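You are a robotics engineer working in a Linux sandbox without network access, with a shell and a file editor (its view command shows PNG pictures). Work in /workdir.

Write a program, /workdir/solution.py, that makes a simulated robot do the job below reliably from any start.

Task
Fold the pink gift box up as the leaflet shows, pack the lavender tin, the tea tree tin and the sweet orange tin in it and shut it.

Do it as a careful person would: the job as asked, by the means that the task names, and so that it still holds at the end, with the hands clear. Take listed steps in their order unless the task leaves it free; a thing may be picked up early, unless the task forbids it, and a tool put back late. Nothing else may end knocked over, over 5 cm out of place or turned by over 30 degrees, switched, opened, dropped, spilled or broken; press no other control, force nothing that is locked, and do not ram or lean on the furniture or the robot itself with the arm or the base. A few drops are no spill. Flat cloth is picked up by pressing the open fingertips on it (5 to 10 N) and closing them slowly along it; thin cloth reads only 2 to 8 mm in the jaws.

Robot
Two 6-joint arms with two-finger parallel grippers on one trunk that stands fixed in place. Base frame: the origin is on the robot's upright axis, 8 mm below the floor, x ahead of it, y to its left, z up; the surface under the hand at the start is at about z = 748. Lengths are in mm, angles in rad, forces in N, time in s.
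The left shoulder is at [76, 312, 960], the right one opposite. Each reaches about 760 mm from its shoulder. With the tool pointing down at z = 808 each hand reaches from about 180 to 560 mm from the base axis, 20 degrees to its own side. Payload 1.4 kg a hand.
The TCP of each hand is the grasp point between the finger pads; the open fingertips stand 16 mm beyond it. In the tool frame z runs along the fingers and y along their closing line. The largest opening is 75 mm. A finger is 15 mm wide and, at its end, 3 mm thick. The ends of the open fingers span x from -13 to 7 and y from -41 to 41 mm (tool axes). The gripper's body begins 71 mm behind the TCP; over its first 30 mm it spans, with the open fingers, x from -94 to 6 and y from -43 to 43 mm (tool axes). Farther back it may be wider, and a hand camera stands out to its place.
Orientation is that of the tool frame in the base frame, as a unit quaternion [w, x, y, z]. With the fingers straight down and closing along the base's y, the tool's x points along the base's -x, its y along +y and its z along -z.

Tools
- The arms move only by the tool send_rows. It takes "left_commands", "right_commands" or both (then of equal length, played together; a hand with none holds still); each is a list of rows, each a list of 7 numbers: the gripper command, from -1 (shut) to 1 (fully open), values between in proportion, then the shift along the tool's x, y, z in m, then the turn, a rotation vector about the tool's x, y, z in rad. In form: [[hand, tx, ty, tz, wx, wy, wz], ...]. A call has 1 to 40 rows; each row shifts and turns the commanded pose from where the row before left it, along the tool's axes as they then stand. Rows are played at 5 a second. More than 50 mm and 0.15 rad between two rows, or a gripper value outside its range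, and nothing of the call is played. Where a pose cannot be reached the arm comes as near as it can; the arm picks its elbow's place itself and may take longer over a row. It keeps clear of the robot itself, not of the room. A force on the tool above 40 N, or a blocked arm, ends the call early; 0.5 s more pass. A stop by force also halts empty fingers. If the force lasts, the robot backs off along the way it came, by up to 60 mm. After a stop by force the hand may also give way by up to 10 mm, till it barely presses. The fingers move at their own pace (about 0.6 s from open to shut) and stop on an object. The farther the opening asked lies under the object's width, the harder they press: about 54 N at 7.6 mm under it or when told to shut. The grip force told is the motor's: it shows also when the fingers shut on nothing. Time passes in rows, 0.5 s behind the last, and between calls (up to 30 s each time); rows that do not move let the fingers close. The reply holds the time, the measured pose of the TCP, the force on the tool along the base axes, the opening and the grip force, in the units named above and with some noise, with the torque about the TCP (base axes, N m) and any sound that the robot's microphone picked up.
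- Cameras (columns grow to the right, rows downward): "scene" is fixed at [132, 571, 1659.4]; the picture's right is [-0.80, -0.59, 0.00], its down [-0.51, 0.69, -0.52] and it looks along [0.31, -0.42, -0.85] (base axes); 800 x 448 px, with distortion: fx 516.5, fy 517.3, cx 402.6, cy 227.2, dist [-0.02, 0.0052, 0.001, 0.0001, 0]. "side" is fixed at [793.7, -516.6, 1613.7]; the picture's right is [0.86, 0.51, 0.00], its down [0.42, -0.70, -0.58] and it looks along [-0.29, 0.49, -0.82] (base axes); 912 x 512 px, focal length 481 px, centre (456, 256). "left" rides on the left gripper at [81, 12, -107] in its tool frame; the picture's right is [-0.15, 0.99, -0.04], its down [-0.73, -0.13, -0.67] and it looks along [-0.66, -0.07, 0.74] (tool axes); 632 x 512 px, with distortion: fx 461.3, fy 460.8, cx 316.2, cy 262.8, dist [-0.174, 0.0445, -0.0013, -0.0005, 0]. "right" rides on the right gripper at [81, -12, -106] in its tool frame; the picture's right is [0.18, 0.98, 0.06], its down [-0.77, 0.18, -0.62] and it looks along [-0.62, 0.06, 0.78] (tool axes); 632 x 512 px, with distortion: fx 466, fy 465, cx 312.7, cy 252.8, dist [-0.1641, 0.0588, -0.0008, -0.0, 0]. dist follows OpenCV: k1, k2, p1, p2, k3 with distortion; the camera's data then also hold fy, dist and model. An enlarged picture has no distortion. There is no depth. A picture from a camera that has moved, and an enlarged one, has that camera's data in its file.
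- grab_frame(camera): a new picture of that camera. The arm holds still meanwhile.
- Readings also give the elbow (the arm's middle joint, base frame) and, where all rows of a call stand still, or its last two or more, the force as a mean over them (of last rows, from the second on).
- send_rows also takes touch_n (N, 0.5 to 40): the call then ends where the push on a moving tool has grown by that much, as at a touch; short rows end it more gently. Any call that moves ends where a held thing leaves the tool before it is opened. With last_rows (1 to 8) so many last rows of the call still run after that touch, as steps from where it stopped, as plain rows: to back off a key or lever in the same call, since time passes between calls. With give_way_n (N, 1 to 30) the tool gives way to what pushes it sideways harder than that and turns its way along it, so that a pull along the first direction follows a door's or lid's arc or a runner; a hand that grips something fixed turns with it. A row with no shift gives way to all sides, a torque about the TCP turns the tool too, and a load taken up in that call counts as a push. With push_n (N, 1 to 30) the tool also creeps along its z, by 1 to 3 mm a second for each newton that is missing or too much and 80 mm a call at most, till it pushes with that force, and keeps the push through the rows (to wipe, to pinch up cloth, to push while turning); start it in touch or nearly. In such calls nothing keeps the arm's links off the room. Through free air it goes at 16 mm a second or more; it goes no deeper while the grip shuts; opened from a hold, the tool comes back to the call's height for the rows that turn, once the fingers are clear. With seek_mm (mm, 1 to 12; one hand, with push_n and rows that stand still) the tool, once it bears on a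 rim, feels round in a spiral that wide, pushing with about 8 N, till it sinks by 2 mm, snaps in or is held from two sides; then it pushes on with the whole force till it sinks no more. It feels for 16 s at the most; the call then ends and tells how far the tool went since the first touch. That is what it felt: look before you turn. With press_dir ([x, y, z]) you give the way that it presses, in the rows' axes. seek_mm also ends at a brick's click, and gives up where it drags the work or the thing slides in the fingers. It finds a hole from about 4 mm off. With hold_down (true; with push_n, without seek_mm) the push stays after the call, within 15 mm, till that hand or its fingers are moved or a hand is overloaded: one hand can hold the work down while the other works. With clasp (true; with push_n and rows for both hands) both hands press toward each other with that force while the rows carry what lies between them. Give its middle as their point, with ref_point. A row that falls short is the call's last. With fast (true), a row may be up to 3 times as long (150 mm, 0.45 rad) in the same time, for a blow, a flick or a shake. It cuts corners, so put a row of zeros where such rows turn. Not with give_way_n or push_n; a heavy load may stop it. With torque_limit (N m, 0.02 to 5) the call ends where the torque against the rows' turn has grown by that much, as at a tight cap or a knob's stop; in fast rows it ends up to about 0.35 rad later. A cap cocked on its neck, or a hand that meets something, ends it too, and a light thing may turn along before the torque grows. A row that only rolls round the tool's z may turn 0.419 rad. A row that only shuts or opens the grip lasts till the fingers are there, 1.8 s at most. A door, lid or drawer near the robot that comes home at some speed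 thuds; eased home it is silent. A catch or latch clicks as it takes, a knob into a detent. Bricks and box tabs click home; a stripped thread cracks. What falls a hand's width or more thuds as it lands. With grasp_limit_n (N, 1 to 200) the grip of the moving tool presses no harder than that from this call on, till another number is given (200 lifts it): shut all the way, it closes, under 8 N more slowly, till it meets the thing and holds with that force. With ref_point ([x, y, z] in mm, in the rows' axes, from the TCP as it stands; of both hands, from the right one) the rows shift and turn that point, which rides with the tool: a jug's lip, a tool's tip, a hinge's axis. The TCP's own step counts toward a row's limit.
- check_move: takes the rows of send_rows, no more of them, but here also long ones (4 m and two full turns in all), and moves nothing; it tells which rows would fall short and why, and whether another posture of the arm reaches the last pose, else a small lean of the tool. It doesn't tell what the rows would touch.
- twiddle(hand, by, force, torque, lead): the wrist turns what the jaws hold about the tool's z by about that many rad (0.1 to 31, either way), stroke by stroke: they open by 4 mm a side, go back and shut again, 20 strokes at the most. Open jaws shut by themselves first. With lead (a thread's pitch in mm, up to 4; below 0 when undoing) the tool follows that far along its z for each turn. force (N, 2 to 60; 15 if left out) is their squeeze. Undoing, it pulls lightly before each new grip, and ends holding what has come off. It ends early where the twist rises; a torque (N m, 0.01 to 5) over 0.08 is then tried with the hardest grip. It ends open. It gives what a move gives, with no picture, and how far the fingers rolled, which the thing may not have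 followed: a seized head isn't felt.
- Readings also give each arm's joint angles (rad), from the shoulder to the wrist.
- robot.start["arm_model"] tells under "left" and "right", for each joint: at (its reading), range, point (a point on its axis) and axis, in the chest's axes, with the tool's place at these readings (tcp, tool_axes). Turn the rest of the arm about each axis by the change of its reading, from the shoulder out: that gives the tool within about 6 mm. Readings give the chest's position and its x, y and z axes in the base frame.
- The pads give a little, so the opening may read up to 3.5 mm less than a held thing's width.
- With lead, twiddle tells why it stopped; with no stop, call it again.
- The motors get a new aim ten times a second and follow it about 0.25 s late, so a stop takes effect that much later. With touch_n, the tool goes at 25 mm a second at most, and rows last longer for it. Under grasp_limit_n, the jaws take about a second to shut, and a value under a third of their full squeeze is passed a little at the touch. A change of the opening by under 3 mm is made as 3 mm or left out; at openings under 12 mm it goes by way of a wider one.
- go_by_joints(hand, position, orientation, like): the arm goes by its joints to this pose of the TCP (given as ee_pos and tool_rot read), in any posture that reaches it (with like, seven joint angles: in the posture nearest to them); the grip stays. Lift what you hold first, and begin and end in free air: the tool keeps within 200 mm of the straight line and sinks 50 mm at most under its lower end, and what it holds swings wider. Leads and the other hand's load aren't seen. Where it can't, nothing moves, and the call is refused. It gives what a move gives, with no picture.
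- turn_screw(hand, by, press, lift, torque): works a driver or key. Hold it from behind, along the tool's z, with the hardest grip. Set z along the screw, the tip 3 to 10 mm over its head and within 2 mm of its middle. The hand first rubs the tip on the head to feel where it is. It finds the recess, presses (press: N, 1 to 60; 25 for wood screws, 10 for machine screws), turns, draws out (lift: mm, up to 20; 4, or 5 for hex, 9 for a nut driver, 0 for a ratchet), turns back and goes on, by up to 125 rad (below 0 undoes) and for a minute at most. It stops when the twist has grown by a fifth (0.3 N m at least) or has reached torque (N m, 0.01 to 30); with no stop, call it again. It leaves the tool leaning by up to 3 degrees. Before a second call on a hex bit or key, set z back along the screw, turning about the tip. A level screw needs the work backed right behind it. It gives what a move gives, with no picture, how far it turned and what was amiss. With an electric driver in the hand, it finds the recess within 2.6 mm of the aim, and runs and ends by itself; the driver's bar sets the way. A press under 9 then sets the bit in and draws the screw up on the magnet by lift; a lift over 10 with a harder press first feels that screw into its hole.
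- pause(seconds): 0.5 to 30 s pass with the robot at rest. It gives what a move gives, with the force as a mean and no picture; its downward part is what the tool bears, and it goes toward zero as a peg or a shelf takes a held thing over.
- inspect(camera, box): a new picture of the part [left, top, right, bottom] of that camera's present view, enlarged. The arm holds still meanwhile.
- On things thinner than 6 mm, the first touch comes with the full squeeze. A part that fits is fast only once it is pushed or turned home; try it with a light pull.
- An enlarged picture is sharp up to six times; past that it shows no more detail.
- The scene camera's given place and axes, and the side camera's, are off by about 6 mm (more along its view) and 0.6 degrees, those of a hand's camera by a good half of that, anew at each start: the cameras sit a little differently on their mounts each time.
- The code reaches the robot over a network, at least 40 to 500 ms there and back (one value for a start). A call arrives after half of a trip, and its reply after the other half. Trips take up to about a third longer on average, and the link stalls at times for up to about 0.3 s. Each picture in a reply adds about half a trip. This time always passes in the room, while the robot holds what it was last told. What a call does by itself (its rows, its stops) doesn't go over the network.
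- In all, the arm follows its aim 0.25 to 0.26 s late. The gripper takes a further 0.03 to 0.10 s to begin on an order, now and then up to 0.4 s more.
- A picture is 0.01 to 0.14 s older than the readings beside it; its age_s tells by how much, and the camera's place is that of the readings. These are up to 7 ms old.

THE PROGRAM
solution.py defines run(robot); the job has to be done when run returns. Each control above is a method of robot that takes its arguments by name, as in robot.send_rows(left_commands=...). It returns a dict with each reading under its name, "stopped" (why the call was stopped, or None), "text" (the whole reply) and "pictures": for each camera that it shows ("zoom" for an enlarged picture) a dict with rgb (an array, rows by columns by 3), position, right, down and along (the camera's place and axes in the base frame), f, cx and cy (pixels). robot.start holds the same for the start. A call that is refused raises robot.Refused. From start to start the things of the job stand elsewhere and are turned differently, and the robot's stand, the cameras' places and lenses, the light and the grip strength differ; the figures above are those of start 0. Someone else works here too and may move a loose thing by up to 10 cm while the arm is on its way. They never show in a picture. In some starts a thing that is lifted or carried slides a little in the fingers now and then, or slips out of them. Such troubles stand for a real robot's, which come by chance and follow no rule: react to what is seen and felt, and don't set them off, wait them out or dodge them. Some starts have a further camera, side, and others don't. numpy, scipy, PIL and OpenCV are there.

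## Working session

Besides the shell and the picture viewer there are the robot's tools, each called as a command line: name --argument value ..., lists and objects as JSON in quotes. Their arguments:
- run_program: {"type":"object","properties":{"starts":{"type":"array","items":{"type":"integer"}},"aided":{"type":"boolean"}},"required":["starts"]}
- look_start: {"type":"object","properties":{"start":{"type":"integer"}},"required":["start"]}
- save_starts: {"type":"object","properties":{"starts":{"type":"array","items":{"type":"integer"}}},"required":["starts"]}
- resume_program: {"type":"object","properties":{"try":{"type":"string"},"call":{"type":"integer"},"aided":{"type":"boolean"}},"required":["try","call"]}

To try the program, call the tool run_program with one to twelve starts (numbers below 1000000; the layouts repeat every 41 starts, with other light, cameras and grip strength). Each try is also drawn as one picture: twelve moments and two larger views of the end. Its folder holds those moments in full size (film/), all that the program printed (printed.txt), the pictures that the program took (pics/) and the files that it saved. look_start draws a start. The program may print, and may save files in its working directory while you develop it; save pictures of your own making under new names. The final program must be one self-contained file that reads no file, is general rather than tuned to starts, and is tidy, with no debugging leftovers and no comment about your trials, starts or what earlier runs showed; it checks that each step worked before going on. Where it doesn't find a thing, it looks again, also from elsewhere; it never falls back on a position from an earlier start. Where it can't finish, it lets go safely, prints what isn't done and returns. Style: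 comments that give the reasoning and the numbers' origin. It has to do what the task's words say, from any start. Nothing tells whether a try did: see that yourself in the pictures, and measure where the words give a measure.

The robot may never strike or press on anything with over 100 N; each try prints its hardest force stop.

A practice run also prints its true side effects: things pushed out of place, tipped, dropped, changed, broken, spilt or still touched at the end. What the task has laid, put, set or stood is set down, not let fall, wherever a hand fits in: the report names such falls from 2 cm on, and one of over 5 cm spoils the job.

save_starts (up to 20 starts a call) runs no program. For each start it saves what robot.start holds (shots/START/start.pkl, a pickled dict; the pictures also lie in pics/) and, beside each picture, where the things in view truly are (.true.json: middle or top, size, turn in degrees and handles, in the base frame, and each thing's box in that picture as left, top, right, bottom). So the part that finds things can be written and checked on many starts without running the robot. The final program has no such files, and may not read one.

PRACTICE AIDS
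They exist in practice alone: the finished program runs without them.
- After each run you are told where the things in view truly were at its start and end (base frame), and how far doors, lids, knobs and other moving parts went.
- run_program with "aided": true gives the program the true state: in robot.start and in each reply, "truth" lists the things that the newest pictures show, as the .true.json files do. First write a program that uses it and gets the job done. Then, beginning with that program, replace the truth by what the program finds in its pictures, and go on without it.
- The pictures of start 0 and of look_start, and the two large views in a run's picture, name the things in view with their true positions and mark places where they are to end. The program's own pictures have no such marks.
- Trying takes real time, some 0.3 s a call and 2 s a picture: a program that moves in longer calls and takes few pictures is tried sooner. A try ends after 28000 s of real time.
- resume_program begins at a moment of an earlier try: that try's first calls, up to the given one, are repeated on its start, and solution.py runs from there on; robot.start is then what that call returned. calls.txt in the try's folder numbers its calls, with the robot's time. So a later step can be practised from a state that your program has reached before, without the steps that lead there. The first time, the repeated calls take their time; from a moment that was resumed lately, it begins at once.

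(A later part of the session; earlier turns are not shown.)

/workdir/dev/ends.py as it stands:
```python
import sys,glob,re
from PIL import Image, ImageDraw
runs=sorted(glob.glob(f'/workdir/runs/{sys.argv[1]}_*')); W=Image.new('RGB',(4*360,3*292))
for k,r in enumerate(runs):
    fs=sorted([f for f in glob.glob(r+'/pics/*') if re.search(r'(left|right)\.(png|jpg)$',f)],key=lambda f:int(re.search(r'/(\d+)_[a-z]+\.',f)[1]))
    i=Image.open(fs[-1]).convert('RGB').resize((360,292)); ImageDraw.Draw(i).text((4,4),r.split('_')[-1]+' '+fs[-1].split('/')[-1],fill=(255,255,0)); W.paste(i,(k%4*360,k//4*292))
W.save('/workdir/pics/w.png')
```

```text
truly, at the end (base frame, mm): pink gift box middle [384.0, -176.0, 744.0], turned 179.0 degrees; lavender tin middle [439.0, -177.0, 754.0], turned 137.0 degrees; pink gift box inside top [384.0, -177.0, 746.0], turned 179.0 degrees; tea tree tin middle [328.0, -178.0, 754.0], turned 155.0 degrees; sweet orange tin middle [384.0, -179.0, 754.0], turned 160.0 degrees; pink gift box right back ear middle [313.0, -233.0, 768.0], turned to 89.4 degrees (shut 90.0, open 0.0); pink gift box back wall middle [383.0, -238.0, 769.0], turned to 87.4 degrees (shut 90.0, open 0.0); pink gift box lid middle [384.0, -183.0, 792.0], turned to 92.8 degrees (shut 90.0, open 0.0); pink gift box right lid wing middle [292.0, -179.0, 775.0], turned to 91.6 degrees (shut 90.0, open 0.0); pink gift box left back ear middle [452.0, -235.0, 768.0], turned to 89.4 degrees (shut 90.0, open 0.0); pink gift box right side middle [287.0, -174.0, 769.0], turned to 90.0 degrees (shut 90.0, open 0.0); pink gift box left lid wing middle [475.0, -181.0, 775.0], turned to 92.0 degrees (shut 90.0, open 0.0); pink gift box wall top middle [385.0, -117.0, 793.0], turned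 to 89.7 degrees (shut 90.0, open 0.0); pink gift box lid flap middle [385.0, -125.0, 772.0], turned to 86.8 degrees (shut 90.0, open 0.0); pink gift box right front ear middle [317.0, -116.0, 769.0], turned to 89.6 degrees (shut 90.0, open 0.0); pink gift box left side middle [480.0, -177.0, 769.0], turned to 90.1 degrees (shut 90.0, open 0.0)
truly, parts that move: pink gift box right side turns from 90 (shut) to 0 (open) degrees: 0 at the start, 0 to 156.3 on the way, 90 at the end; pink gift box right front ear turns from 90 (shut) to 0 (open) degrees: -0 at the start, -55.2 to 147.5 on the way, 89.6 at the end; pink gift box right back ear turns from 90 (shut) to 0 (open) degrees: 0 at the start, -55.5 to 137 on the way, 89.4 at the end; pink gift box front wall turns from 90 (shut) to 0 (open) degrees: -0 at the start, -4.1 to 90.8 on the way, 89.4 at the end; pink gift box back wall turns from 90 (shut) to 0 (open) degrees: -0 at the start, -1.4 to 90.6 on the way, 87.4 at the end; pink gift box wall top turns from 90 (shut) to 0 (open) degrees: -0 at the start, -0.1 to 97.9 on the way, 89.7 at the end; pink gift box inner wall turns from 90 (shut) to 0 (open) degrees: -0 at the start, -0 to 110.6 on the way, 89.4 at the end; pink gift box right lid wing turns from 90 (shut) to 0 (open) degrees: 0 at the start, 0 to 157.7 on the way, 91.6 at the end
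The box is folded, packed and shut.

start 1178: the program ran to its end; ended at 2667 s after 1602 calls; force stops 0; side effects: none; picture: runs/120_start1178/film.png
truly, at the start (base frame, mm): pink gift box middle [514.0, 38.0, 746.0], turned -155.0 degrees; lavender tin middle [613.0, 450.0, 758.0], turned 21.0 degrees; pink gift box inside top [515.0, 36.0, 747.0], turned -155.0 degrees; tea tree tin middle [558.0, 359.0, 758.0], turned 95.0 degrees; sweet orange tin middle [488.0, 320.0, 758.0], turned -29.0 degrees; pink gift box right front ear middle [368.0, 65.0, 746.0], turned to -0.0 degrees (shut 90.0, open 0.0); pink gift box right side middle [405.0, -14.0, 746.0], turned to 0.0 degrees (shut 90.0, open 0.0); pink gift box right back ear middle [442.0, -91.0, 746.0], turned to 0.0 degrees (shut 90.0, open 0.0); pink gift box inner wall middle [455.0, 164.0, 746.0], turned to -0.0 degrees (shut 90.0, open 0.0); pink gift box front wall middle [478.0, 115.0, 746.0], turned to -0.0 degrees (shut 90.0, open 0.0); pink gift box wall top middle [466.0, 140.0, 746.0], turned to -0.0 degrees (shut 90.0, open 0.0); pink gift box right lid wing middle [487.0, -162.0, 746.0], turned to 0.0 degrees (shut 90.0, open 0.0); tin tray middle [566.0, 383.0, 750.0], turned 127.0 degrees; pink gift box back wall middle [551.0, -40.0, 746.0], turned to -0.0 degrees (shut 90.0, open 0.0); pink gift box lid middle [585.0, -113.0, 746.0], turned to -0.0 degrees (shut 90.0, open 0.0); pink gift box left front ear middle [586.0, 168.0, 746.0], turned to -0.0 degrees (shut 90.0, open 0.0)
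truly, at the end (base frame, mm): pink gift box middle [430.0, -72.0, 746.0], turned 178.0 degrees; lavender tin middle [486.0, -77.0, 756.0], turned 24.0 degrees; pink gift box inside top [430.0, -73.0, 747.0], turned 178.0 degrees; tea tree tin middle [370.0, -74.0, 756.0], turned 143.0 degrees; sweet orange tin middle [428.0, -76.0, 756.0], turned 58.0 degrees; pink gift box right back ear middle [359.0, -128.0, 770.0], turned to 89.4 degrees (shut 90.0, open 0.0); tin tray middle [566.0, 383.0, 750.0], turned 127.0 degrees; pink gift box back wall middle [428.0, -134.0, 770.0], turned to 87.2 degrees (shut 90.0, open 0.0); pink gift box right lid wing middle [339.0, -73.0, 779.0], turned to 92.5 degrees (shut 90.0, open 0.0); pink gift box lid middle [430.0, -79.0, 796.0], turned to 90.4 degrees (shut 90.0, open 0.0); pink gift box left back ear middle [498.0, -132.0, 770.0], turned to 89.4 degrees (shut 90.0, open 0.0); pink gift box right side middle [334.0, -69.0, 770.0], turned to 89.3 degrees (shut 90.0, open 0.0); pink gift box left lid wing middle [522.0, -78.0, 779.0], turned to 91.2 degrees (shut 90.0, open 0.0); pink gift box right front ear middle [365.0, -11.0, 770.0], turned to 89.6 degrees (shut 90.0, open 0.0); pink gift box wall top middle [432.0, -13.0, 794.0], turned to 85.6 degrees (shut 90.0, open 0.0); pink gift box lid flap middle [432.0, -21.0, 779.0], turned to 88.8 degrees (shut 90.0, open 0.0)
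truly, parts that move: pink gift box right front ear turns from 90 (shut) to 0 (open) degrees: -0 at the start, -30.2 to 157.4 on the way, 89.6 at the end; pink gift box right side turns from 90 (shut) to 0 (open) degrees: 0 at the start, 0 to 149.1 on the way, 89.3 at the end; pink gift box right back ear turns from 90 (shut) to 0 (open) degrees: 0 at the start, -30.7 to 157.2 on the way, 89.4 at the end; pink gift box inner wall turns from 90 (shut) to 0 (open) degrees: -0 at the start, -0 to 109.7 on the way, 93.5 at the end; pink gift box front wall turns from 90 (shut) to 0 (open) degrees: -0 at the start, -2.7 to 91.3 on the way, 89.4 at the end; pink gift box wall top turns from 90 (shut) to 0 (open) degrees: -0 at the start, -0.1 to 97.2 on the way, 85.6 at the end; pink gift box right lid wing turns from 90 (shut) to 0 (open) degrees: 0 at the start, 0 to 159.3 on the way, 92.5 at the end; pink gift box back wall turns from 90 (shut) to 0 (open) degrees: -0 at the start, -2.8 to 90.6 on the way, 87.2 at the end
The box is folded, packed and shut.

start 1180: the program ran to its end; ended at 2111 s after 1307 calls; force stops 0; side effects: none; picture: runs/120_start1180/film.png
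truly, at the start (base frame, mm): pink gift box middle [489.0, -137.0, 740.0], turned -173.0 degrees; lavender tin middle [535.0, 169.0, 752.0], turned -45.0 degrees; pink gift box inside top [489.0, -138.0, 742.0], turned -173.0 degrees; tea tree tin middle [370.0, 260.0, 752.0], turned 139.0 degrees; sweet orange tin middle [443.0, 233.0, 752.0], turned -138.0 degrees; pink gift box right front ear middle [359.0, -64.0, 740.0], turned to -0.0 degrees (shut 90.0, open 0.0); pink gift box right side middle [369.0, -151.0, 740.0], turned to 0.0 degrees (shut 90.0, open 0.0); pink gift box right back ear middle [379.0, -235.0, 740.0], turned to 0.0 degrees (shut 90.0, open 0.0); pink gift box front wall middle [479.0, -51.0, 740.0], turned to -0.0 degrees (shut 90.0, open 0.0); pink gift box wall top middle [476.0, -24.0, 740.0], turned to -0.0 degrees (shut 90.0, open 0.0); pink gift box inner wall middle [472.0, 3.0, 740.0], turned to -0.0 degrees (shut 90.0, open 0.0); pink gift box back wall middle [499.0, -222.0, 740.0], turned to -0.0 degrees (shut 90.0, open 0.0); pink gift box right lid wing middle [400.0, -317.0, 740.0], turned to 0.0 degrees (shut 90.0, open 0.0); pink gift box lid middle [508.0, -302.0, 740.0], turned to -0.0 degrees (shut 90.0, open 0.0); pink gift box left front ear middle [598.0, -36.0, 740.0], turned to -0.0 degrees (shut 90.0, open 0.0); pink gift box left side middle [609.0, -123.0, 740.0], turned to 0.0 degrees (shut 90.0, open 0.0)
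truly, at the end (base frame, mm): pink gift box middle [386.0, -106.0, 740.0], turned 177.0 degrees; lavender tin middle [440.0, -113.0, 750.0], turned -89.0 degrees; pink gift box inside top [386.0, -108.0, 742.0], turned 177.0 degrees; tea tree tin middle [328.0, -109.0, 750.0], turned 150.0 degrees; sweet orange tin middle [385.0, -108.0, 750.0], turned -180.0 degrees; pink gift box right back ear middle [314.0, -161.0, 764.0], turned to 89.4 degrees (shut 90.0, open 0.0); pink gift box back wall middle [383.0, -169.0, 765.0], turned to 87.3 degrees (shut 90.0, open 0.0); tin tray middle [458.0, 230.0, 744.0], turned 66.0 degrees; pink gift box left back ear middle [453.0, -168.0, 764.0], turned to 89.4 degrees (shut 90.0, open 0.0); pink gift box lid middle [385.0, -113.0, 789.0], turned to 92.4 degrees (shut 90.0, open 0.0); pink gift box right lid wing middle [293.0, -106.0, 771.0], turned to 88.2 degrees (shut 90.0, open 0.0); pink gift box right side middle [289.0, -102.0, 765.0], turned to 89.9 degrees (shut 90.0, open 0.0); pink gift box left lid wing middle [477.0, -115.0, 771.0], turned to 92.5 degrees (shut 90.0, open 0.0); pink gift box left side middle [482.0, -111.0, 765.0], turned to 89.7 degrees (shut 90.0, open 0.0); pink gift box wall top middle [388.0, -48.0, 788.0], turned to 89.1 degrees (shut 90.0, open 0.0); pink gift box lid flap middle [388.0, -56.0, 769.0], turned to 87.1 degrees (shut 90.0, open 0.0)
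truly, parts that move: pink gift box right front ear turns from 90 (shut) to 0 (open) degrees: -0 at the start, -42 to 138.4 on the way, 89.6 at the end; pink gift box right side turns from 90 (shut) to 0 (open) degrees: 0 at the start, 0 to 152.4 on the way, 89.9 at the end; pink gift box right back ear turns from 90 (shut) to 0 (open) degrees: 0 at the start, -42.4 to 137.3 on the way, 89.4 at the end; pink gift box front wall turns from 90 (shut) to 0 (open) degrees: -0 at the start, -3 to 90.6 on the way, 89.4 at the end; pink gift box wall top turns from 90 (shut) to 0 (open) degrees: -0 at the start, -0.1 to 97.3 on the way, 89.1 at the end; pink gift box inner wall turns from 90 (shut) to 0 (open) degrees: -0 at the start, -0 to 111.1 on the way, 90.1 at the end; pink gift box back wall turns from 90 (shut) to 0 (open) degrees: -0 at the start, -0.3 to 90.6 on the way, 87.3 at the end; pink gift box right lid wing turns from 90 (shut) to 0 (open) degrees: 0 at the start, 0 to 152.6 on the way, 88.2 at the end
The box is folded, packed and shut.

start 1181: the program ran to its end; ended at 2169 s after 1375 calls; force stops 0; side effects: none; picture: runs/120_start1181/film.png
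truly, at the start (base frame, mm): pink gift box middle [352.0, -161.0, 742.0], turned -159.0 degrees; lavender tin middle [462.0, 55.0, 754.0], turned 179.0 degrees; pink gift box inside top [352.0, -163.0, 744.0], turned -159.0 degrees; tea tree tin middle [445.0, 135.0, 754.0], turned 167.0 degrees; sweet orange tin middle [364.0, 206.0, 754.0], turned 94.0 degrees; pink gift box wall top middle [312.0, -56.0, 742.0], turned to -0.0 degrees (shut 90.0, open 0.0); pink gift box inner wall middle [302.0, -30.0, 742.0], turned to -0.0 degrees (shut 90.0, open 0.0); pink gift box front wall middle [322.0, -81.0, 742.0], turned to -0.0 degrees (shut 90.0, open 0.0); pink gift box right front ear middle [208.0, -122.0, 742.0], turned to -0.0 degrees (shut 90.0, open 0.0); pink gift box right side middle [239.0, -204.0, 742.0], turned to 0.0 degrees (shut 90.0, open 0.0); tin tray middle [433.0, 136.0, 746.0], turned 37.0 degrees; pink gift box left front ear middle [434.0, -37.0, 742.0], turned to -0.0 degrees (shut 90.0, open 0.0); pink gift box back wall middle [382.0, -242.0, 742.0], turned to -0.0 degrees (shut 90.0, open 0.0); pink gift box right back ear middle [269.0, -284.0, 742.0], turned to 0.0 degrees (shut 90.0, open 0.0); pink gift box left side middle [465.0, -119.0, 742.0], turned to 0.0 degrees (shut 90.0, open 0.0); pink gift box left back ear middle [495.0, -199.0, 742.0], turned to 0.0 degrees (shut 90.0, open 0.0)
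truly, at the end (base frame, mm): pink gift box middle [370.0, -94.0, 742.0], turned 178.0 degrees; lavender tin middle [429.0, -99.0, 752.0], turned 118.0 degrees; pink gift box inside top [370.0, -96.0, 744.0], turned 178.0 degrees; tea tree tin middle [316.0, -97.0, 752.0], turned -77.0 degrees; sweet orange tin middle [372.0, -99.0, 752.0], turned 45.0 degrees; pink gift box right back ear middle [299.0, -150.0, 766.0], turned to 89.4 degrees (shut 90.0, open 0.0); pink gift box back wall middle [368.0, -157.0, 767.0], turned to 87.2 degrees (shut 90.0, open 0.0); pink gift box left back ear middle [438.0, -155.0, 767.0], turned to 89.4 degrees (shut 90.0, open 0.0); pink gift box lid middle [370.0, -101.0, 792.0], turned to 91.2 degrees (shut 90.0, open 0.0); pink gift box right lid wing middle [278.0, -95.0, 774.0], turned to 90.7 degrees (shut 90.0, open 0.0); pink gift box right side middle [274.0, -91.0, 767.0], turned to 90.0 degrees (shut 90.0, open 0.0); tin tray middle [433.0, 136.0, 746.0], turned 37.0 degrees; pink gift box left lid wing middle [461.0, -101.0, 774.0], turned to 91.4 degrees (shut 90.0, open 0.0); pink gift box left side middle [467.0, -97.0, 767.0], turned to 89.4 degrees (shut 90.0, open 0.0); pink gift box wall top middle [372.0, -35.0, 791.0], turned to 88.0 degrees (shut 90.0, open 0.0); pink gift box lid flap middle [372.0, -44.0, 774.0], turned to 88.2 degrees (shut 90.0, open 0.0)
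truly, parts that move: pink gift box wall top turns from 90 (shut) to 0 (open) degrees: -0 at the start, -0.1 to 97.7 on the way, 88 at the end; pink gift box inner wall turns from 90 (shut) to 0 (open) degrees: -0 at the start, -0 to 109.3 on the way, 91.2 at the end; pink gift box front wall turns from 90 (shut) to 0 (open) degrees: -0 at the start, -1.9 to 90.6 on the way, 89.4 at the end; pink gift box right front ear turns from 90 (shut) to 0 (open) degrees: -0 at the start, -42.7 to 147.5 on the way, 89.6 at the end; pink gift box right side turns from 90 (shut) to 0 (open) degrees: 0 at the start, 0 to 152.6 on the way, 90 at the end; pink gift box left front ear turns from 90 (shut) to 0 (open) degrees: -0 at the start, -31.4 to 156.7 on the way, 89.6 at the end; pink gift box back wall turns from 90 (shut) to 0 (open) degrees: -0 at the start, -1.8 to 90.6 on the way, 87.2 at the end; pink gift box right back ear turns from 90 (shut) to 0 (open) degrees: 0 at the start, -43.1 to 137.9 on the way, 89.4 at the end
The box is folded, packed and shut.

start 1183: the program ran to its end; ended at 2140 s after 1333 calls; force stops 0; side effects: none; picture: runs/120_start1183/film.png
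truly, at the start (base frame, mm): pink gift box middle [444.0, -183.0, 746.0], turned 173.0 degrees; lavender tin middle [528.0, 256.0, 758.0], turned 138.0 degrees; pink gift box inside top [444.0, -185.0, 748.0], turned 173.0 degrees; tea tree tin middle [515.0, 177.0, 758.0], turned 164.0 degrees; sweet orange tin middle [485.0, 120.0, 758.0], turned 59.0 degrees; pink gift box right front ear middle [335.0, -81.0, 746.0], turned to -0.0 degrees (shut 90.0, open 0.0); pink gift box right side middle [324.0, -168.0, 746.0], turned to 0.0 degrees (shut 90.0, open 0.0); pink gift box right back ear middle [314.0, -253.0, 746.0], turned to 0.0 degrees (shut 90.0, open 0.0); pink gift box front wall middle [455.0, -98.0, 746.0], turned to -0.0 degrees (shut 90.0, open 0.0); pink gift box wall top middle [458.0, -71.0, 746.0], turned to -0.0 degrees (shut 90.0, open 0.0); pink gift box inner wall middle [462.0, -44.0, 746.0], turned to -0.0 degrees (shut 90.0, open 0.0); pink gift box right lid wing middle [314.0, -337.0, 746.0], turned to 0.0 degrees (shut 90.0, open 0.0); pink gift box back wall middle [433.0, -268.0, 746.0], turned to -0.0 degrees (shut 90.0, open 0.0); pink gift box lid middle [423.0, -348.0, 746.0], turned to -0.0 degrees (shut 90.0, open 0.0); pink gift box left front ear middle [575.0, -111.0, 746.0], turned to -0.0 degrees (shut 90.0, open 0.0); tin tray middle [512.0, 192.0, 750.0], turned 175.0 degrees
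truly, at the end (base frame, mm): pink gift box middle [372.0, -104.0, 746.0], turned 177.0 degrees; lavender tin middle [430.0, -112.0, 756.0], turned 59.0 degrees; pink gift box inside top [372.0, -106.0, 748.0], turned 177.0 degrees; tea tree tin middle [317.0, -109.0, 756.0], turned 106.0 degrees; sweet orange tin middle [375.0, -110.0, 756.0], turned -121.0 degrees; pink gift box right back ear middle [300.0, -159.0, 770.0], turned to 89.4 degrees (shut 90.0, open 0.0); pink gift box back wall middle [369.0, -167.0, 770.0], turned to 87.1 degrees (shut 90.0, open 0.0); pink gift box left back ear middle [439.0, -166.0, 770.0], turned to 89.4 degrees (shut 90.0, open 0.0); pink gift box lid middle [371.0, -112.0, 797.0], turned to 89.9 degrees (shut 90.0, open 0.0); pink gift box right lid wing middle [280.0, -104.0, 780.0], turned to 90.3 degrees (shut 90.0, open 0.0); pink gift box right side middle [275.0, -100.0, 770.0], turned to 90.0 degrees (shut 90.0, open 0.0); tin tray middle [512.0, 192.0, 750.0], turned 175.0 degrees; pink gift box left lid wing middle [463.0, -112.0, 780.0], turned to 91.4 degrees (shut 90.0, open 0.0); pink gift box left side middle [468.0, -109.0, 770.0], turned to 89.5 degrees (shut 90.0, open 0.0); pink gift box lid flap middle [374.0, -54.0, 780.0], turned to 89.2 degrees (shut 90.0, open 0.0); pink gift box wall top middle [374.0, -46.0, 795.0], turned to 86.6 degrees (shut 90.0, open 0.0)
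truly, parts that move: pink gift box right front ear turns from 90 (shut) to 0 (open) degrees: -0 at the start, -62.9 to 137 on the way, 89.6 at the end; pink gift box right side turns from 90 (shut) to 0 (open) degrees: 0 at the start, 0 to 158.2 on the way, 90 at the end; pink gift box right back ear turns from 90 (shut) to 0 (open) degrees: 0 at the start, -63.2 to 157.4 on the way, 89.4 at the end; pink gift box front wall turns from 90 (shut) to 0 (open) degrees: -0 at the start, -2.4 to 90.6 on the way, 89.4 at the end; pink gift box wall top turns from 90 (shut) to 0 (open) degrees: -0 at the start, -0.1 to 97.8 on the way, 86.6 at the end; pink gift box inner wall turns from 90 (shut) to 0 (open) degrees: -0 at the start, -0 to 109.6 on the way, 92.6 at the end; pink gift box right lid wing turns from 90 (shut) to 0 (open) degrees: 0 at the start, 0 to 157 on the way, 90.3 at the end; pink gift box back wall turns from 90 (shut) to 0 (open) degrees: -0 at the start, -0.3 to 90.6 on the way, 87.1 at the end
Backing off: the left hand has met something
The box is folded, packed and shut.

start 1187: the program ran to its end; ended at 2506 s after 1471 calls; force stops 0; side effects: none; picture: runs/120_start1187/film.png
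truly, at the start (base frame, mm): pink gift box middle [511.0, -197.0, 743.0], turned 143.0 degrees; lavender tin middle [361.0, 117.0, 755.0], turned 18.0 degrees; pink gift box inside top [510.0, -198.0, 745.0], turned 143.0 degrees; tea tree tin middle [443.0, 123.0, 755.0], turned 22.0 degrees; sweet orange tin middle [523.0, 175.0, 755.0], turned -161.0 degrees; pink gift box right back ear middle [364.0, -192.0, 743.0], turned to 0.0 degrees (shut 90.0, open 0.0); pink gift box right side middle [415.0, -124.0, 743.0], turned to 0.0 degrees (shut 90.0, open 0.0); pink gift box right lid wing middle [322.0, -265.0, 743.0], turned to 0.0 degrees (shut 90.0, open 0.0); pink gift box right front ear middle [468.0, -54.0, 743.0], turned to -0.0 degrees (shut 90.0, open 0.0); pink gift box back wall middle [459.0, -265.0, 743.0], turned to -0.0 degrees (shut 90.0, open 0.0); pink gift box lid middle [410.0, -329.0, 743.0], turned to -0.0 degrees (shut 90.0, open 0.0); pink gift box front wall middle [563.0, -129.0, 743.0], turned to -0.0 degrees (shut 90.0, open 0.0); pink gift box wall top middle [579.0, -107.0, 743.0], turned to -0.0 degrees (shut 90.0, open 0.0); pink gift box lid flap middle [364.0, -390.0, 743.0], turned to 0.0 degrees (shut 90.0, open 0.0); pink gift box inner wall middle [596.0, -85.0, 743.0], turned to -0.0 degrees (shut 90.0, open 0.0); tin tray middle [454.0, 144.0, 747.0], turned 104.0 degrees
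truly, at the end (base frame, mm): pink gift box middle [396.0, -81.0, 743.0], turned 179.0 degrees; lavender tin middle [453.0, -87.0, 753.0], turned -7.0 degrees; pink gift box inside top [395.0, -83.0, 745.0], turned 179.0 degrees; tea tree tin middle [338.0, -84.0, 753.0], turned 84.0 degrees; sweet orange tin middle [399.0, -83.0, 753.0], turned 165.0 degrees; pink gift box right back ear middle [324.0, -138.0, 767.0], turned to 89.4 degrees (shut 90.0, open 0.0); pink gift box back wall middle [394.0, -144.0, 767.0], turned to 87.2 degrees (shut 90.0, open 0.0); pink gift box left back ear middle [464.0, -141.0, 767.0], turned to 89.4 degrees (shut 90.0, open 0.0); pink gift box lid middle [395.0, -88.0, 793.0], turned to 90.8 degrees (shut 90.0, open 0.0); pink gift box right lid wing middle [304.0, -83.0, 776.0], turned to 92.6 degrees (shut 90.0, open 0.0); tin tray middle [454.0, 144.0, 747.0], turned 104.0 degrees; pink gift box right side middle [299.0, -79.0, 767.0], turned to 89.4 degrees (shut 90.0, open 0.0); pink gift box left lid wing middle [486.0, -87.0, 776.0], turned to 94.2 degrees (shut 90.0, open 0.0); pink gift box left side middle [492.0, -84.0, 767.0], turned to 89.4 degrees (shut 90.0, open 0.0); pink gift box wall top middle [397.0, -23.0, 791.0], turned to 87.9 degrees (shut 90.0, open 0.0); pink gift box lid flap middle [397.0, -31.0, 775.0], turned to 88.5 degrees (shut 90.0, open 0.0)
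truly, parts that move: pink gift box right back ear turns from 90 (shut) to 0 (open) degrees: 0 at the start, -33.9 to 137.9 on the way, 89.4 at the end; pink gift box right side turns from 90 (shut) to 0 (open) degrees: 0 at the start, 0 to 150 on the way, 89.4 at the end; pink gift box right lid wing turns from 90 (shut) to 0 (open) degrees: 0 at the start, 0 to 159 on the way, 92.6 at the end; pink gift box right front ear turns from 90 (shut) to 0 (open) degrees: -0 at the start, -33.4 to 138.6 on the way, 89.6 at the end; pink gift box back wall turns from 90 (shut) to 0 (open) degrees: -0 at the start, -0.5 to 90.5 on the way, 87.2 at the end; pink gift box lid turns from 90 (shut) to 0 (open) degrees: -0 at the start, -0 to 91.5 on the way, 90.8 at the end; pink gift box front wall turns from 90 (shut) to 0 (open) degrees: -0 at the start, -3.1 to 90.7 on the way, 89.4 at the end; pink gift box wall top turns from 90 (shut) to 0 (open) degrees: -0 at the start, -0.1 to 97.7 on the way, 87.9 at the end
The box is folded, packed and shut.

start 1188: the program ran to its end; ended at 2077 s after 1293 calls; force stops 0; side effects: none; picture: runs/120_start1188/film.png
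truly, at the start (base frame, mm): pink gift box middle [354.0, -193.0, 747.0], turned 155.0 degrees; lavender tin middle [367.0, 90.0, 759.0], turned -68.0 degrees; pink gift box inside top [353.0, -194.0, 749.0], turned 155.0 degrees; tea tree tin middle [312.0, 40.0, 759.0], turned 5.0 degrees; sweet orange tin middle [431.0, 160.0, 759.0], turned -4.0 degrees; tin tray middle [361.0, 114.0, 751.0], turned 133.0 degrees; pink gift box right side middle [245.0, -142.0, 747.0], turned to 0.0 degrees (shut 90.0, open 0.0); pink gift box right front ear middle [282.0, -63.0, 747.0], turned to -0.0 degrees (shut 90.0, open 0.0); pink gift box front wall middle [390.0, -115.0, 747.0], turned to -0.0 degrees (shut 90.0, open 0.0); pink gift box wall top middle [402.0, -90.0, 747.0], turned to -0.0 degrees (shut 90.0, open 0.0); pink gift box inner wall middle [413.0, -66.0, 747.0], turned to -0.0 degrees (shut 90.0, open 0.0); pink gift box right back ear middle [209.0, -219.0, 747.0], turned to 0.0 degrees (shut 90.0, open 0.0); pink gift box back wall middle [318.0, -271.0, 747.0], turned to -0.0 degrees (shut 90.0, open 0.0); pink gift box left side middle [464.0, -244.0, 747.0], turned to 0.0 degrees (shut 90.0, open 0.0); pink gift box left front ear middle [500.0, -164.0, 747.0], turned to -0.0 degrees (shut 90.0, open 0.0); pink gift box right lid wing middle [183.0, -300.0, 747.0], turned to 0.0 degrees (shut 90.0, open 0.0)
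truly, at the end (base frame, mm): pink gift box middle [384.0, -134.0, 747.0], turned 177.0 degrees; lavender tin middle [437.0, -139.0, 757.0], turned -82.0 degrees; pink gift box inside top [384.0, -135.0, 749.0], turned 177.0 degrees; tea tree tin middle [328.0, -136.0, 757.0], turned 43.0 degrees; sweet orange tin middle [383.0, -139.0, 757.0], turned 83.0 degrees; pink gift box right back ear middle [312.0, -189.0, 771.0], turned to 89.4 degrees (shut 90.0, open 0.0); pink gift box back wall middle [381.0, -196.0, 771.0], turned to 87.2 degrees (shut 90.0, open 0.0); pink gift box lid middle [383.0, -141.0, 797.0], turned to 91.0 degrees (shut 90.0, open 0.0); pink gift box left back ear middle [450.0, -195.0, 771.0], turned to 89.4 degrees (shut 90.0, open 0.0); pink gift box right lid wing middle [292.0, -133.0, 779.0], turned to 90.0 degrees (shut 90.0, open 0.0); pink gift box right side middle [288.0, -129.0, 771.0], turned to 90.3 degrees (shut 90.0, open 0.0); pink gift box left lid wing middle [475.0, -142.0, 780.0], turned to 91.8 degrees (shut 90.0, open 0.0); tin tray middle [361.0, 114.0, 751.0], turned 133.0 degrees; pink gift box left side middle [480.0, -138.0, 771.0], turned to 90.3 degrees (shut 90.0, open 0.0); pink gift box wall top middle [387.0, -75.0, 796.0], turned to 87.0 degrees (shut 90.0, open 0.0); pink gift box lid flap middle [386.0, -83.0, 779.0], turned to 88.3 degrees (shut 90.0, open 0.0)
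truly, parts that move: pink gift box right side turns from 90 (shut) to 0 (open) degrees: 0 at the start, 0 to 155.7 on the way, 90.3 at the end; pink gift box right front ear turns from 90 (shut) to 0 (open) degrees: -0 at the start, -53 to 147.5 on the way, 89.6 at the end; pink gift box front wall turns from 90 (shut) to 0 (open) degrees: -0 at the start, -3.8 to 91.2 on the way, 89.4 at the end; pink gift box wall top turns from 90 (shut) to 0 (open) degrees: -0 at the start, -0.2 to 97.9 on the way, 87 at the end; pink gift box inner wall turns from 90 (shut) to 0 (open) degrees: -0 at the start, -0 to 109.8 on the way, 92.2 at the end; pink gift box right back ear turns from 90 (shut) to 0 (open) degrees: 0 at the start, -53.3 to 136.6 on the way, 89.4 at the end; pink gift box back wall turns from 90 (shut) to 0 (open) degrees: -0 at the start, -1.9 to 90.6 on the way, 87.2 at the end; pink gift box left side turns from 90 (shut) to 0 (open) degrees: 0 at the start, 0 to 152.2 on the way, 90.3 at the end
The box is folded, packed and shut.
```

```bash
cd /workdir && cmp solution.py dev/final_120.py && echo same && wc -l solution.py && python3 dev/ends.py 120 && ls pics/w.png
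```

```text
same
2739 solution.py
pics/w.png
```

View /workdir/pics/w.png

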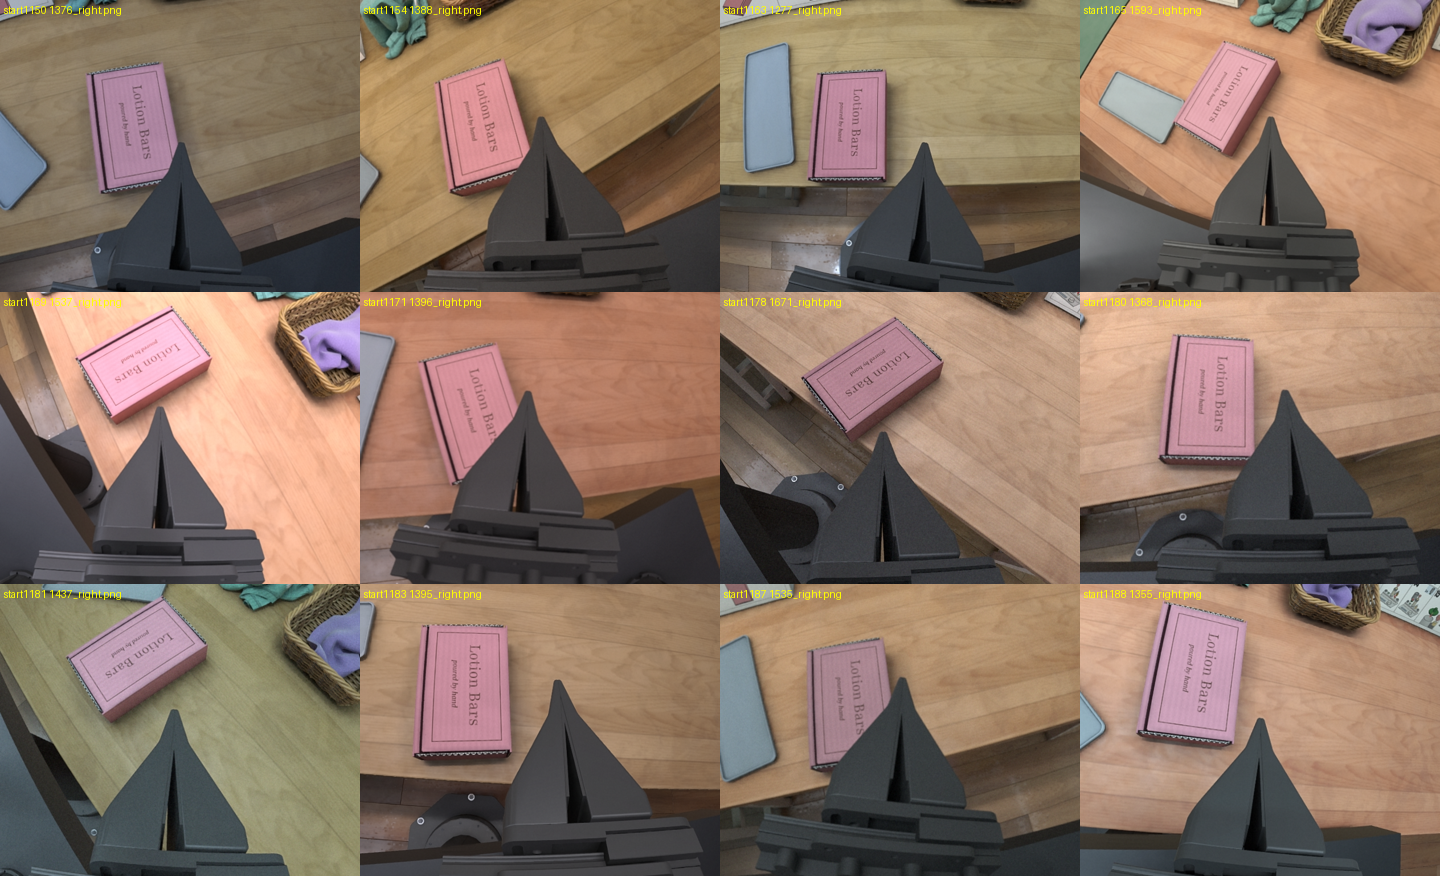

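```bash
cd /workdir && cat dev/pp.py | head -40; d=$(ls -d */*120_start1163* *120_start1163* 2>/dev/null | head -1); echo $d; cat $d/printed.txt | tail -30; ls $d/pics/*.png | wc -l; ls $d/pics/*.png | tail -80 | xargs -n1 basename | tr '\n' ' '
```

```text
# pp.py RUNDIR lo hi [filter] [max]: sheet of the program's own pictures
import sys,glob,os
from PIL import Image, ImageDraw
d,lo,hi=sys.argv[1],int(sys.argv[2]),int(sys.argv[3]); flt=sys.argv[4] if len(sys.argv)>4 else ''; mx=int(sys.argv[5]) if len(sys.argv)>5 else 12
fs=sorted((int(os.path.basename(f).split('_')[0]),f) for f in glob.glob(f'/workdir/runs/{d}/pics/*.png'))
fs=[f for n,f in fs if lo<=n<=hi and flt in os.path.basename(f)]; print(len(fs),' '.join(os.path.basename(f)[:-4] for f in fs[:60]))
fs=fs[:mx]; h=225 if flt=='zoom' else 324
W=Image.new('RGB',(1600,h*((len(fs)+3)//4)))
for k,f in enumerate(fs):
    i=Image.open(f).convert('RGB'); i.thumbnail((400,h)); ImageDraw.Draw(i).text((3,3),os.path.basename(f),fill='yellow'); W.paste(i,(k%4*400,k//4*h))
W.save('/workdir/pics/w.png')
runs/120_start1163
The box is folded, packed and shut.
162
328_right.png 335_right.png 336_zoom.png 344_left.png 356_right.png 384_right.png 389_right.png 390_zoom.png 398_left.png 409_right.png 437_right.png 443_right.png 444_zoom.png 453_left.png 464_right.png 493_right.png 498_right.png 499_zoom.png 502_right.png 523_right.png 528_right.png 529_zoom.png 532_right.png 537_right.png 538_zoom.png 542_right.png 557_right.png 558_zoom.png 563_right.png 577_right.png 578_zoom.png 581_right.png 592_left.png 675_right.png 680_right.png 681_zoom.png 686_right.png 704_right.png 709_right.png 710_zoom.png 715_right.png 736_right.png 741_right.png 742_zoom.png 747_right.png 767_right.png 773_right.png 774_zoom.png 779_right.png 799_right.png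 805_right.png 806_zoom.png 809_right.png 814_right.png 815_zoom.png 818_right.png 838_right.png 844_right.png 845_zoom.png 848_right.png 868_right.png 873_right.png 874_zoom.png 877_right.png 883_right.png 884_zoom.png 889_right.png 909_right.png 914_right.png 915_zoom.png 918_right.png 924_right.png 925_zoom.png 930_left.png 941_right.png 966_right.png 971_right.png 972_zoom.png 980_left.png 991_right.png 
```

```bash
cd /workdir && python3 dev/pp.py 120_start1163 1100 1300 t.png 16
```

```text
19 1102_right 1106_right 1113_left 1118_right 1133_right 1142_left 1163_right 1167_right 1172_left 1179_left 1202_right 1207_right 1210_right 1213_right 1216_right 1221_left 1232_right 1272_right 1277_right
```

View /workdir/pics/w.png

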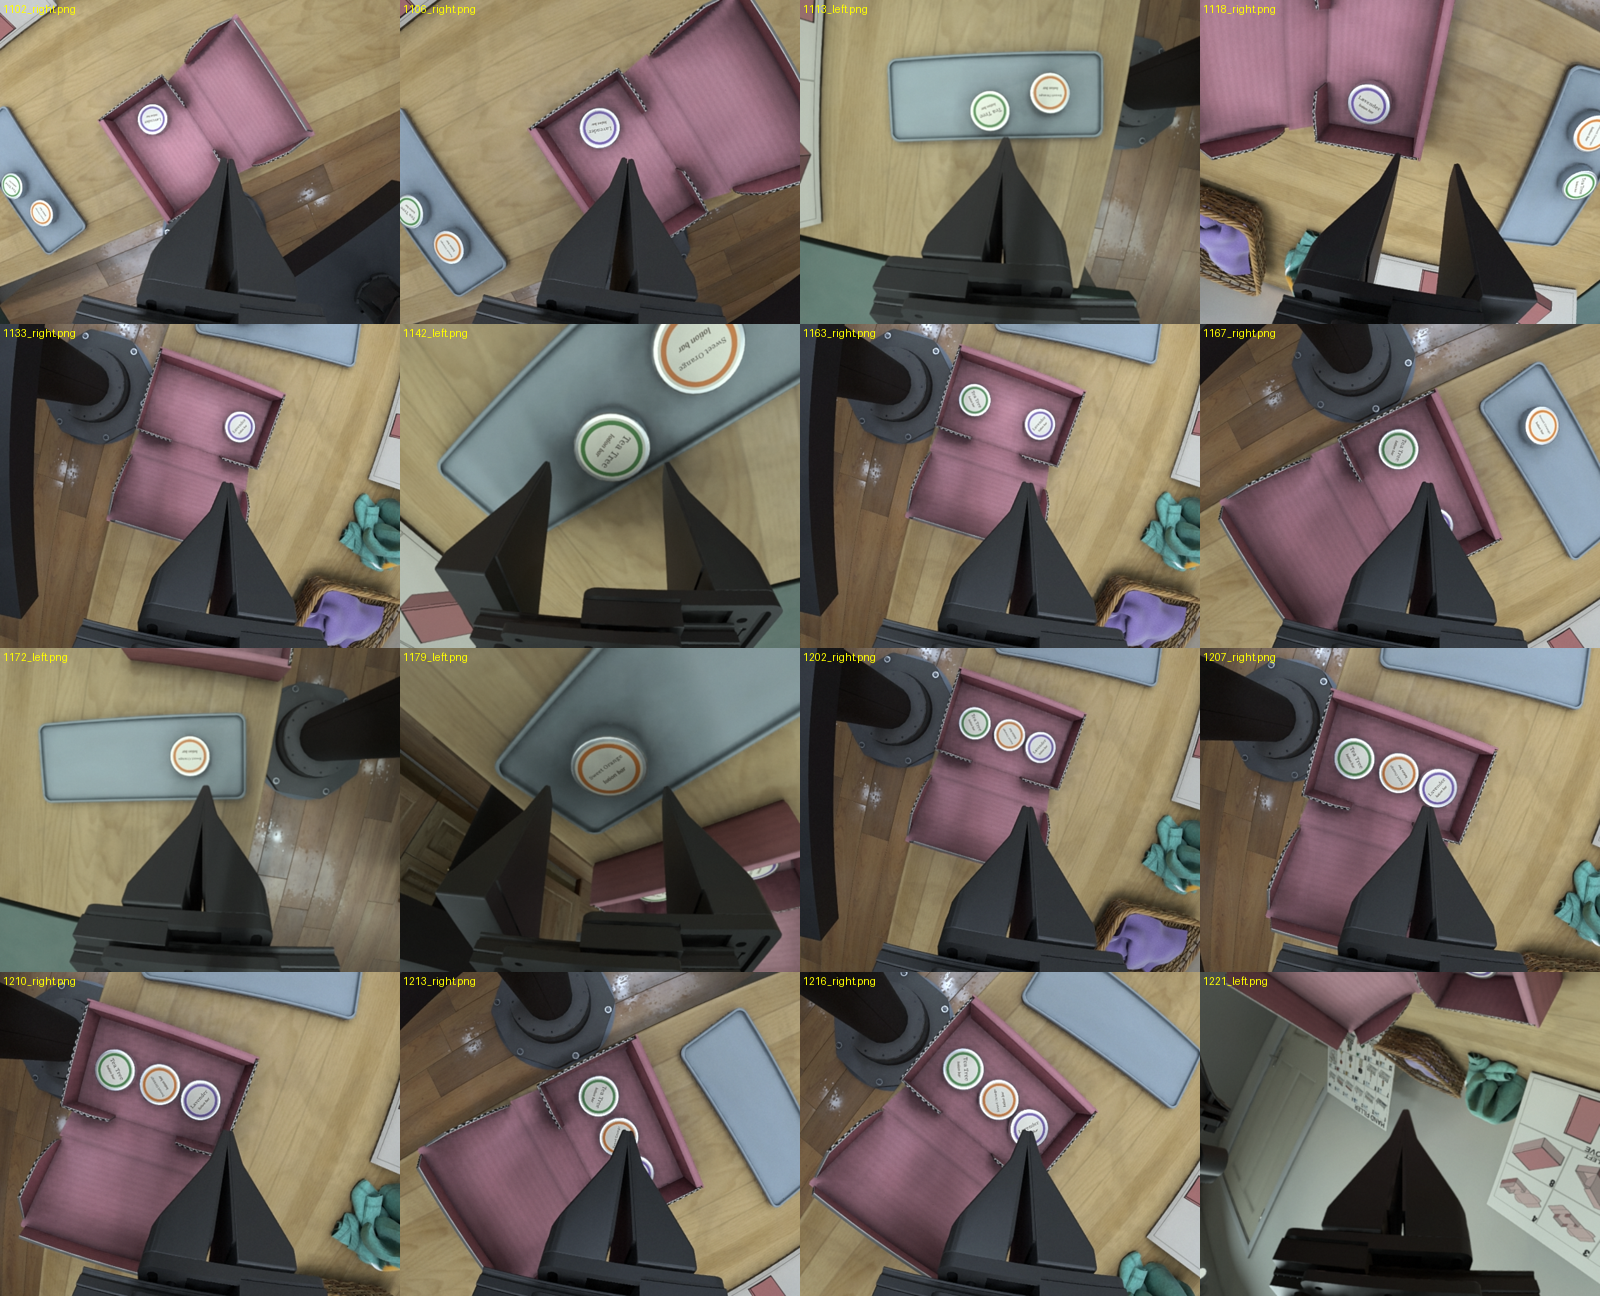

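```bash
cd /workdir && python3 -m py_compile solution.py && echo compiles; grep -nEi "truth|open\(|imwrite|np\.save|pickle|\bDEV\b|start [0-9]+|\btrial|earlier run|practice|TODO|debug" solution.py | head -20; grep -nE "^(import|from) " solution.py; echo ---; for d in runs/120_start*; do echo "== $d"; cat $d/printed.txt; done; ls runs/120_start1150; ls runs/120_start1150/film
```

```text
compiles
12:import contextlib
13:import functools
14:import itertools
15:import re
17:import cv2
18:import numpy as np
---
== runs/120_start1150
Backing off: the left hand has met something
The box is folded, packed and shut.
== runs/120_start1154
Backing off: stopped in row 2 (right hand): the force on the tool passed its limit at 40 N (the readings are from after the stop); the commanded pose is now the measured one
The box is folded, packed and shut.
== runs/120_start1163
The box is folded, packed and shut.
== runs/120_start1165
The box is folded, packed and shut.
== runs/120_start1169
Backing off: the right fingers have closed on nothing
Backing off: stopped in row 3 (right hand): the force on the tool passed its limit at 40 N (the readings are from after the stop); the commanded pose is now the measured one
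The box is folded, packed and shut.
== runs/120_start1171
The box is folded, packed and shut.
== runs/120_start1178
The box is folded, packed and shut.
== runs/120_start1180
The box is folded, packed and shut.
== runs/120_start1181
The box is folded, packed and shut.
== runs/120_start1183
Backing off: the left hand has met something
The box is folded, packed and shut.
== runs/120_start1187
The box is folded, packed and shut.
== runs/120_start1188
The box is folded, packed and shut.
calls.txt
film
film.png
pics
printed.txt
solution.py
00_0s.png
01_43s.png
02_97s.png
03_197s.png
04_322s.png
05_506s.png
06_750s.png
07_936s.png
08_1179s.png
09_1535s.png
10_1891s.png
11_2331s.png
```

View /workdir/runs/120_start1150/film.png

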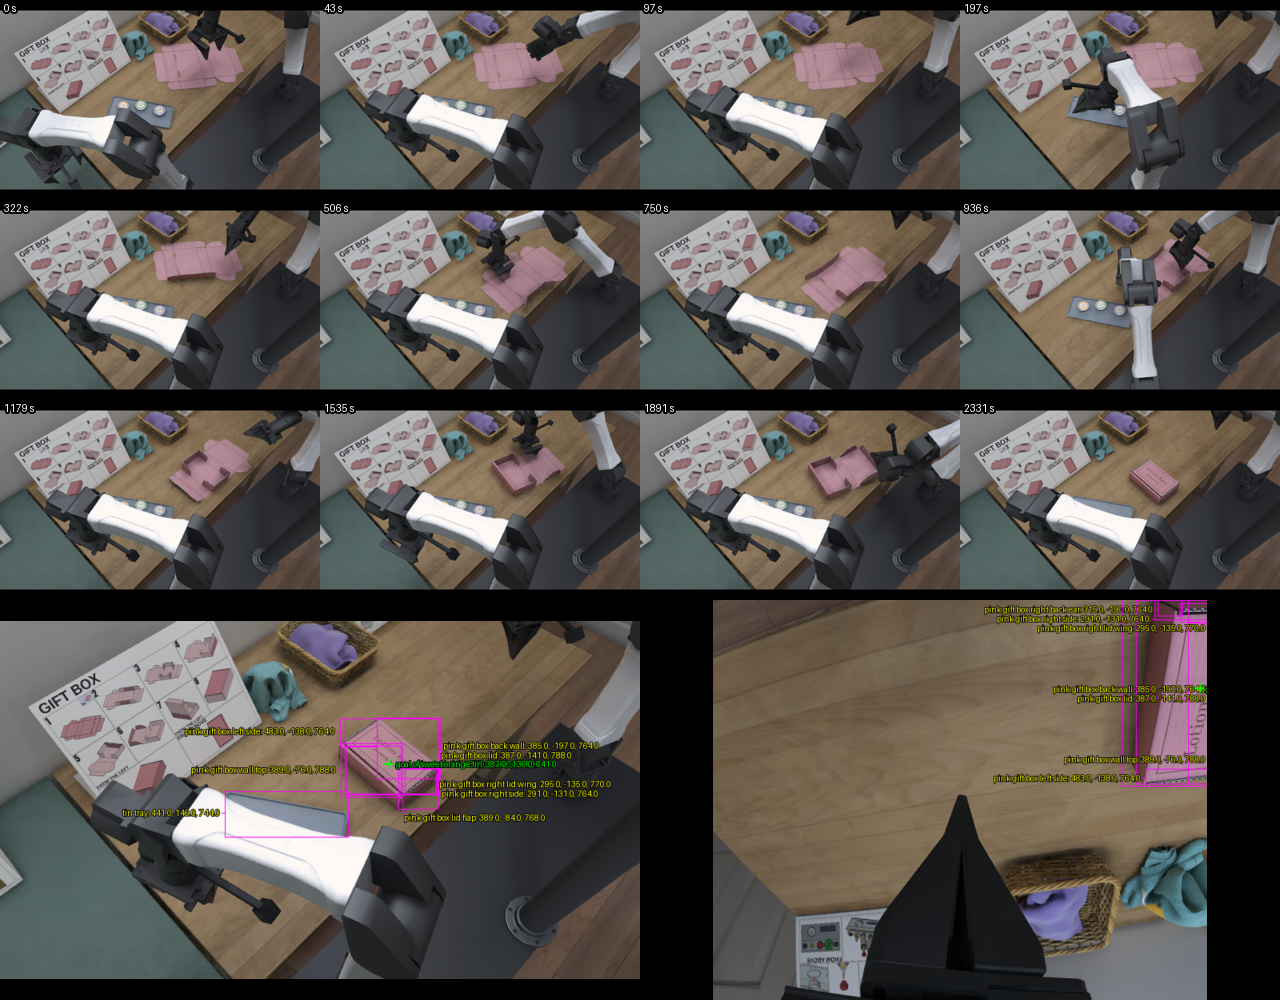

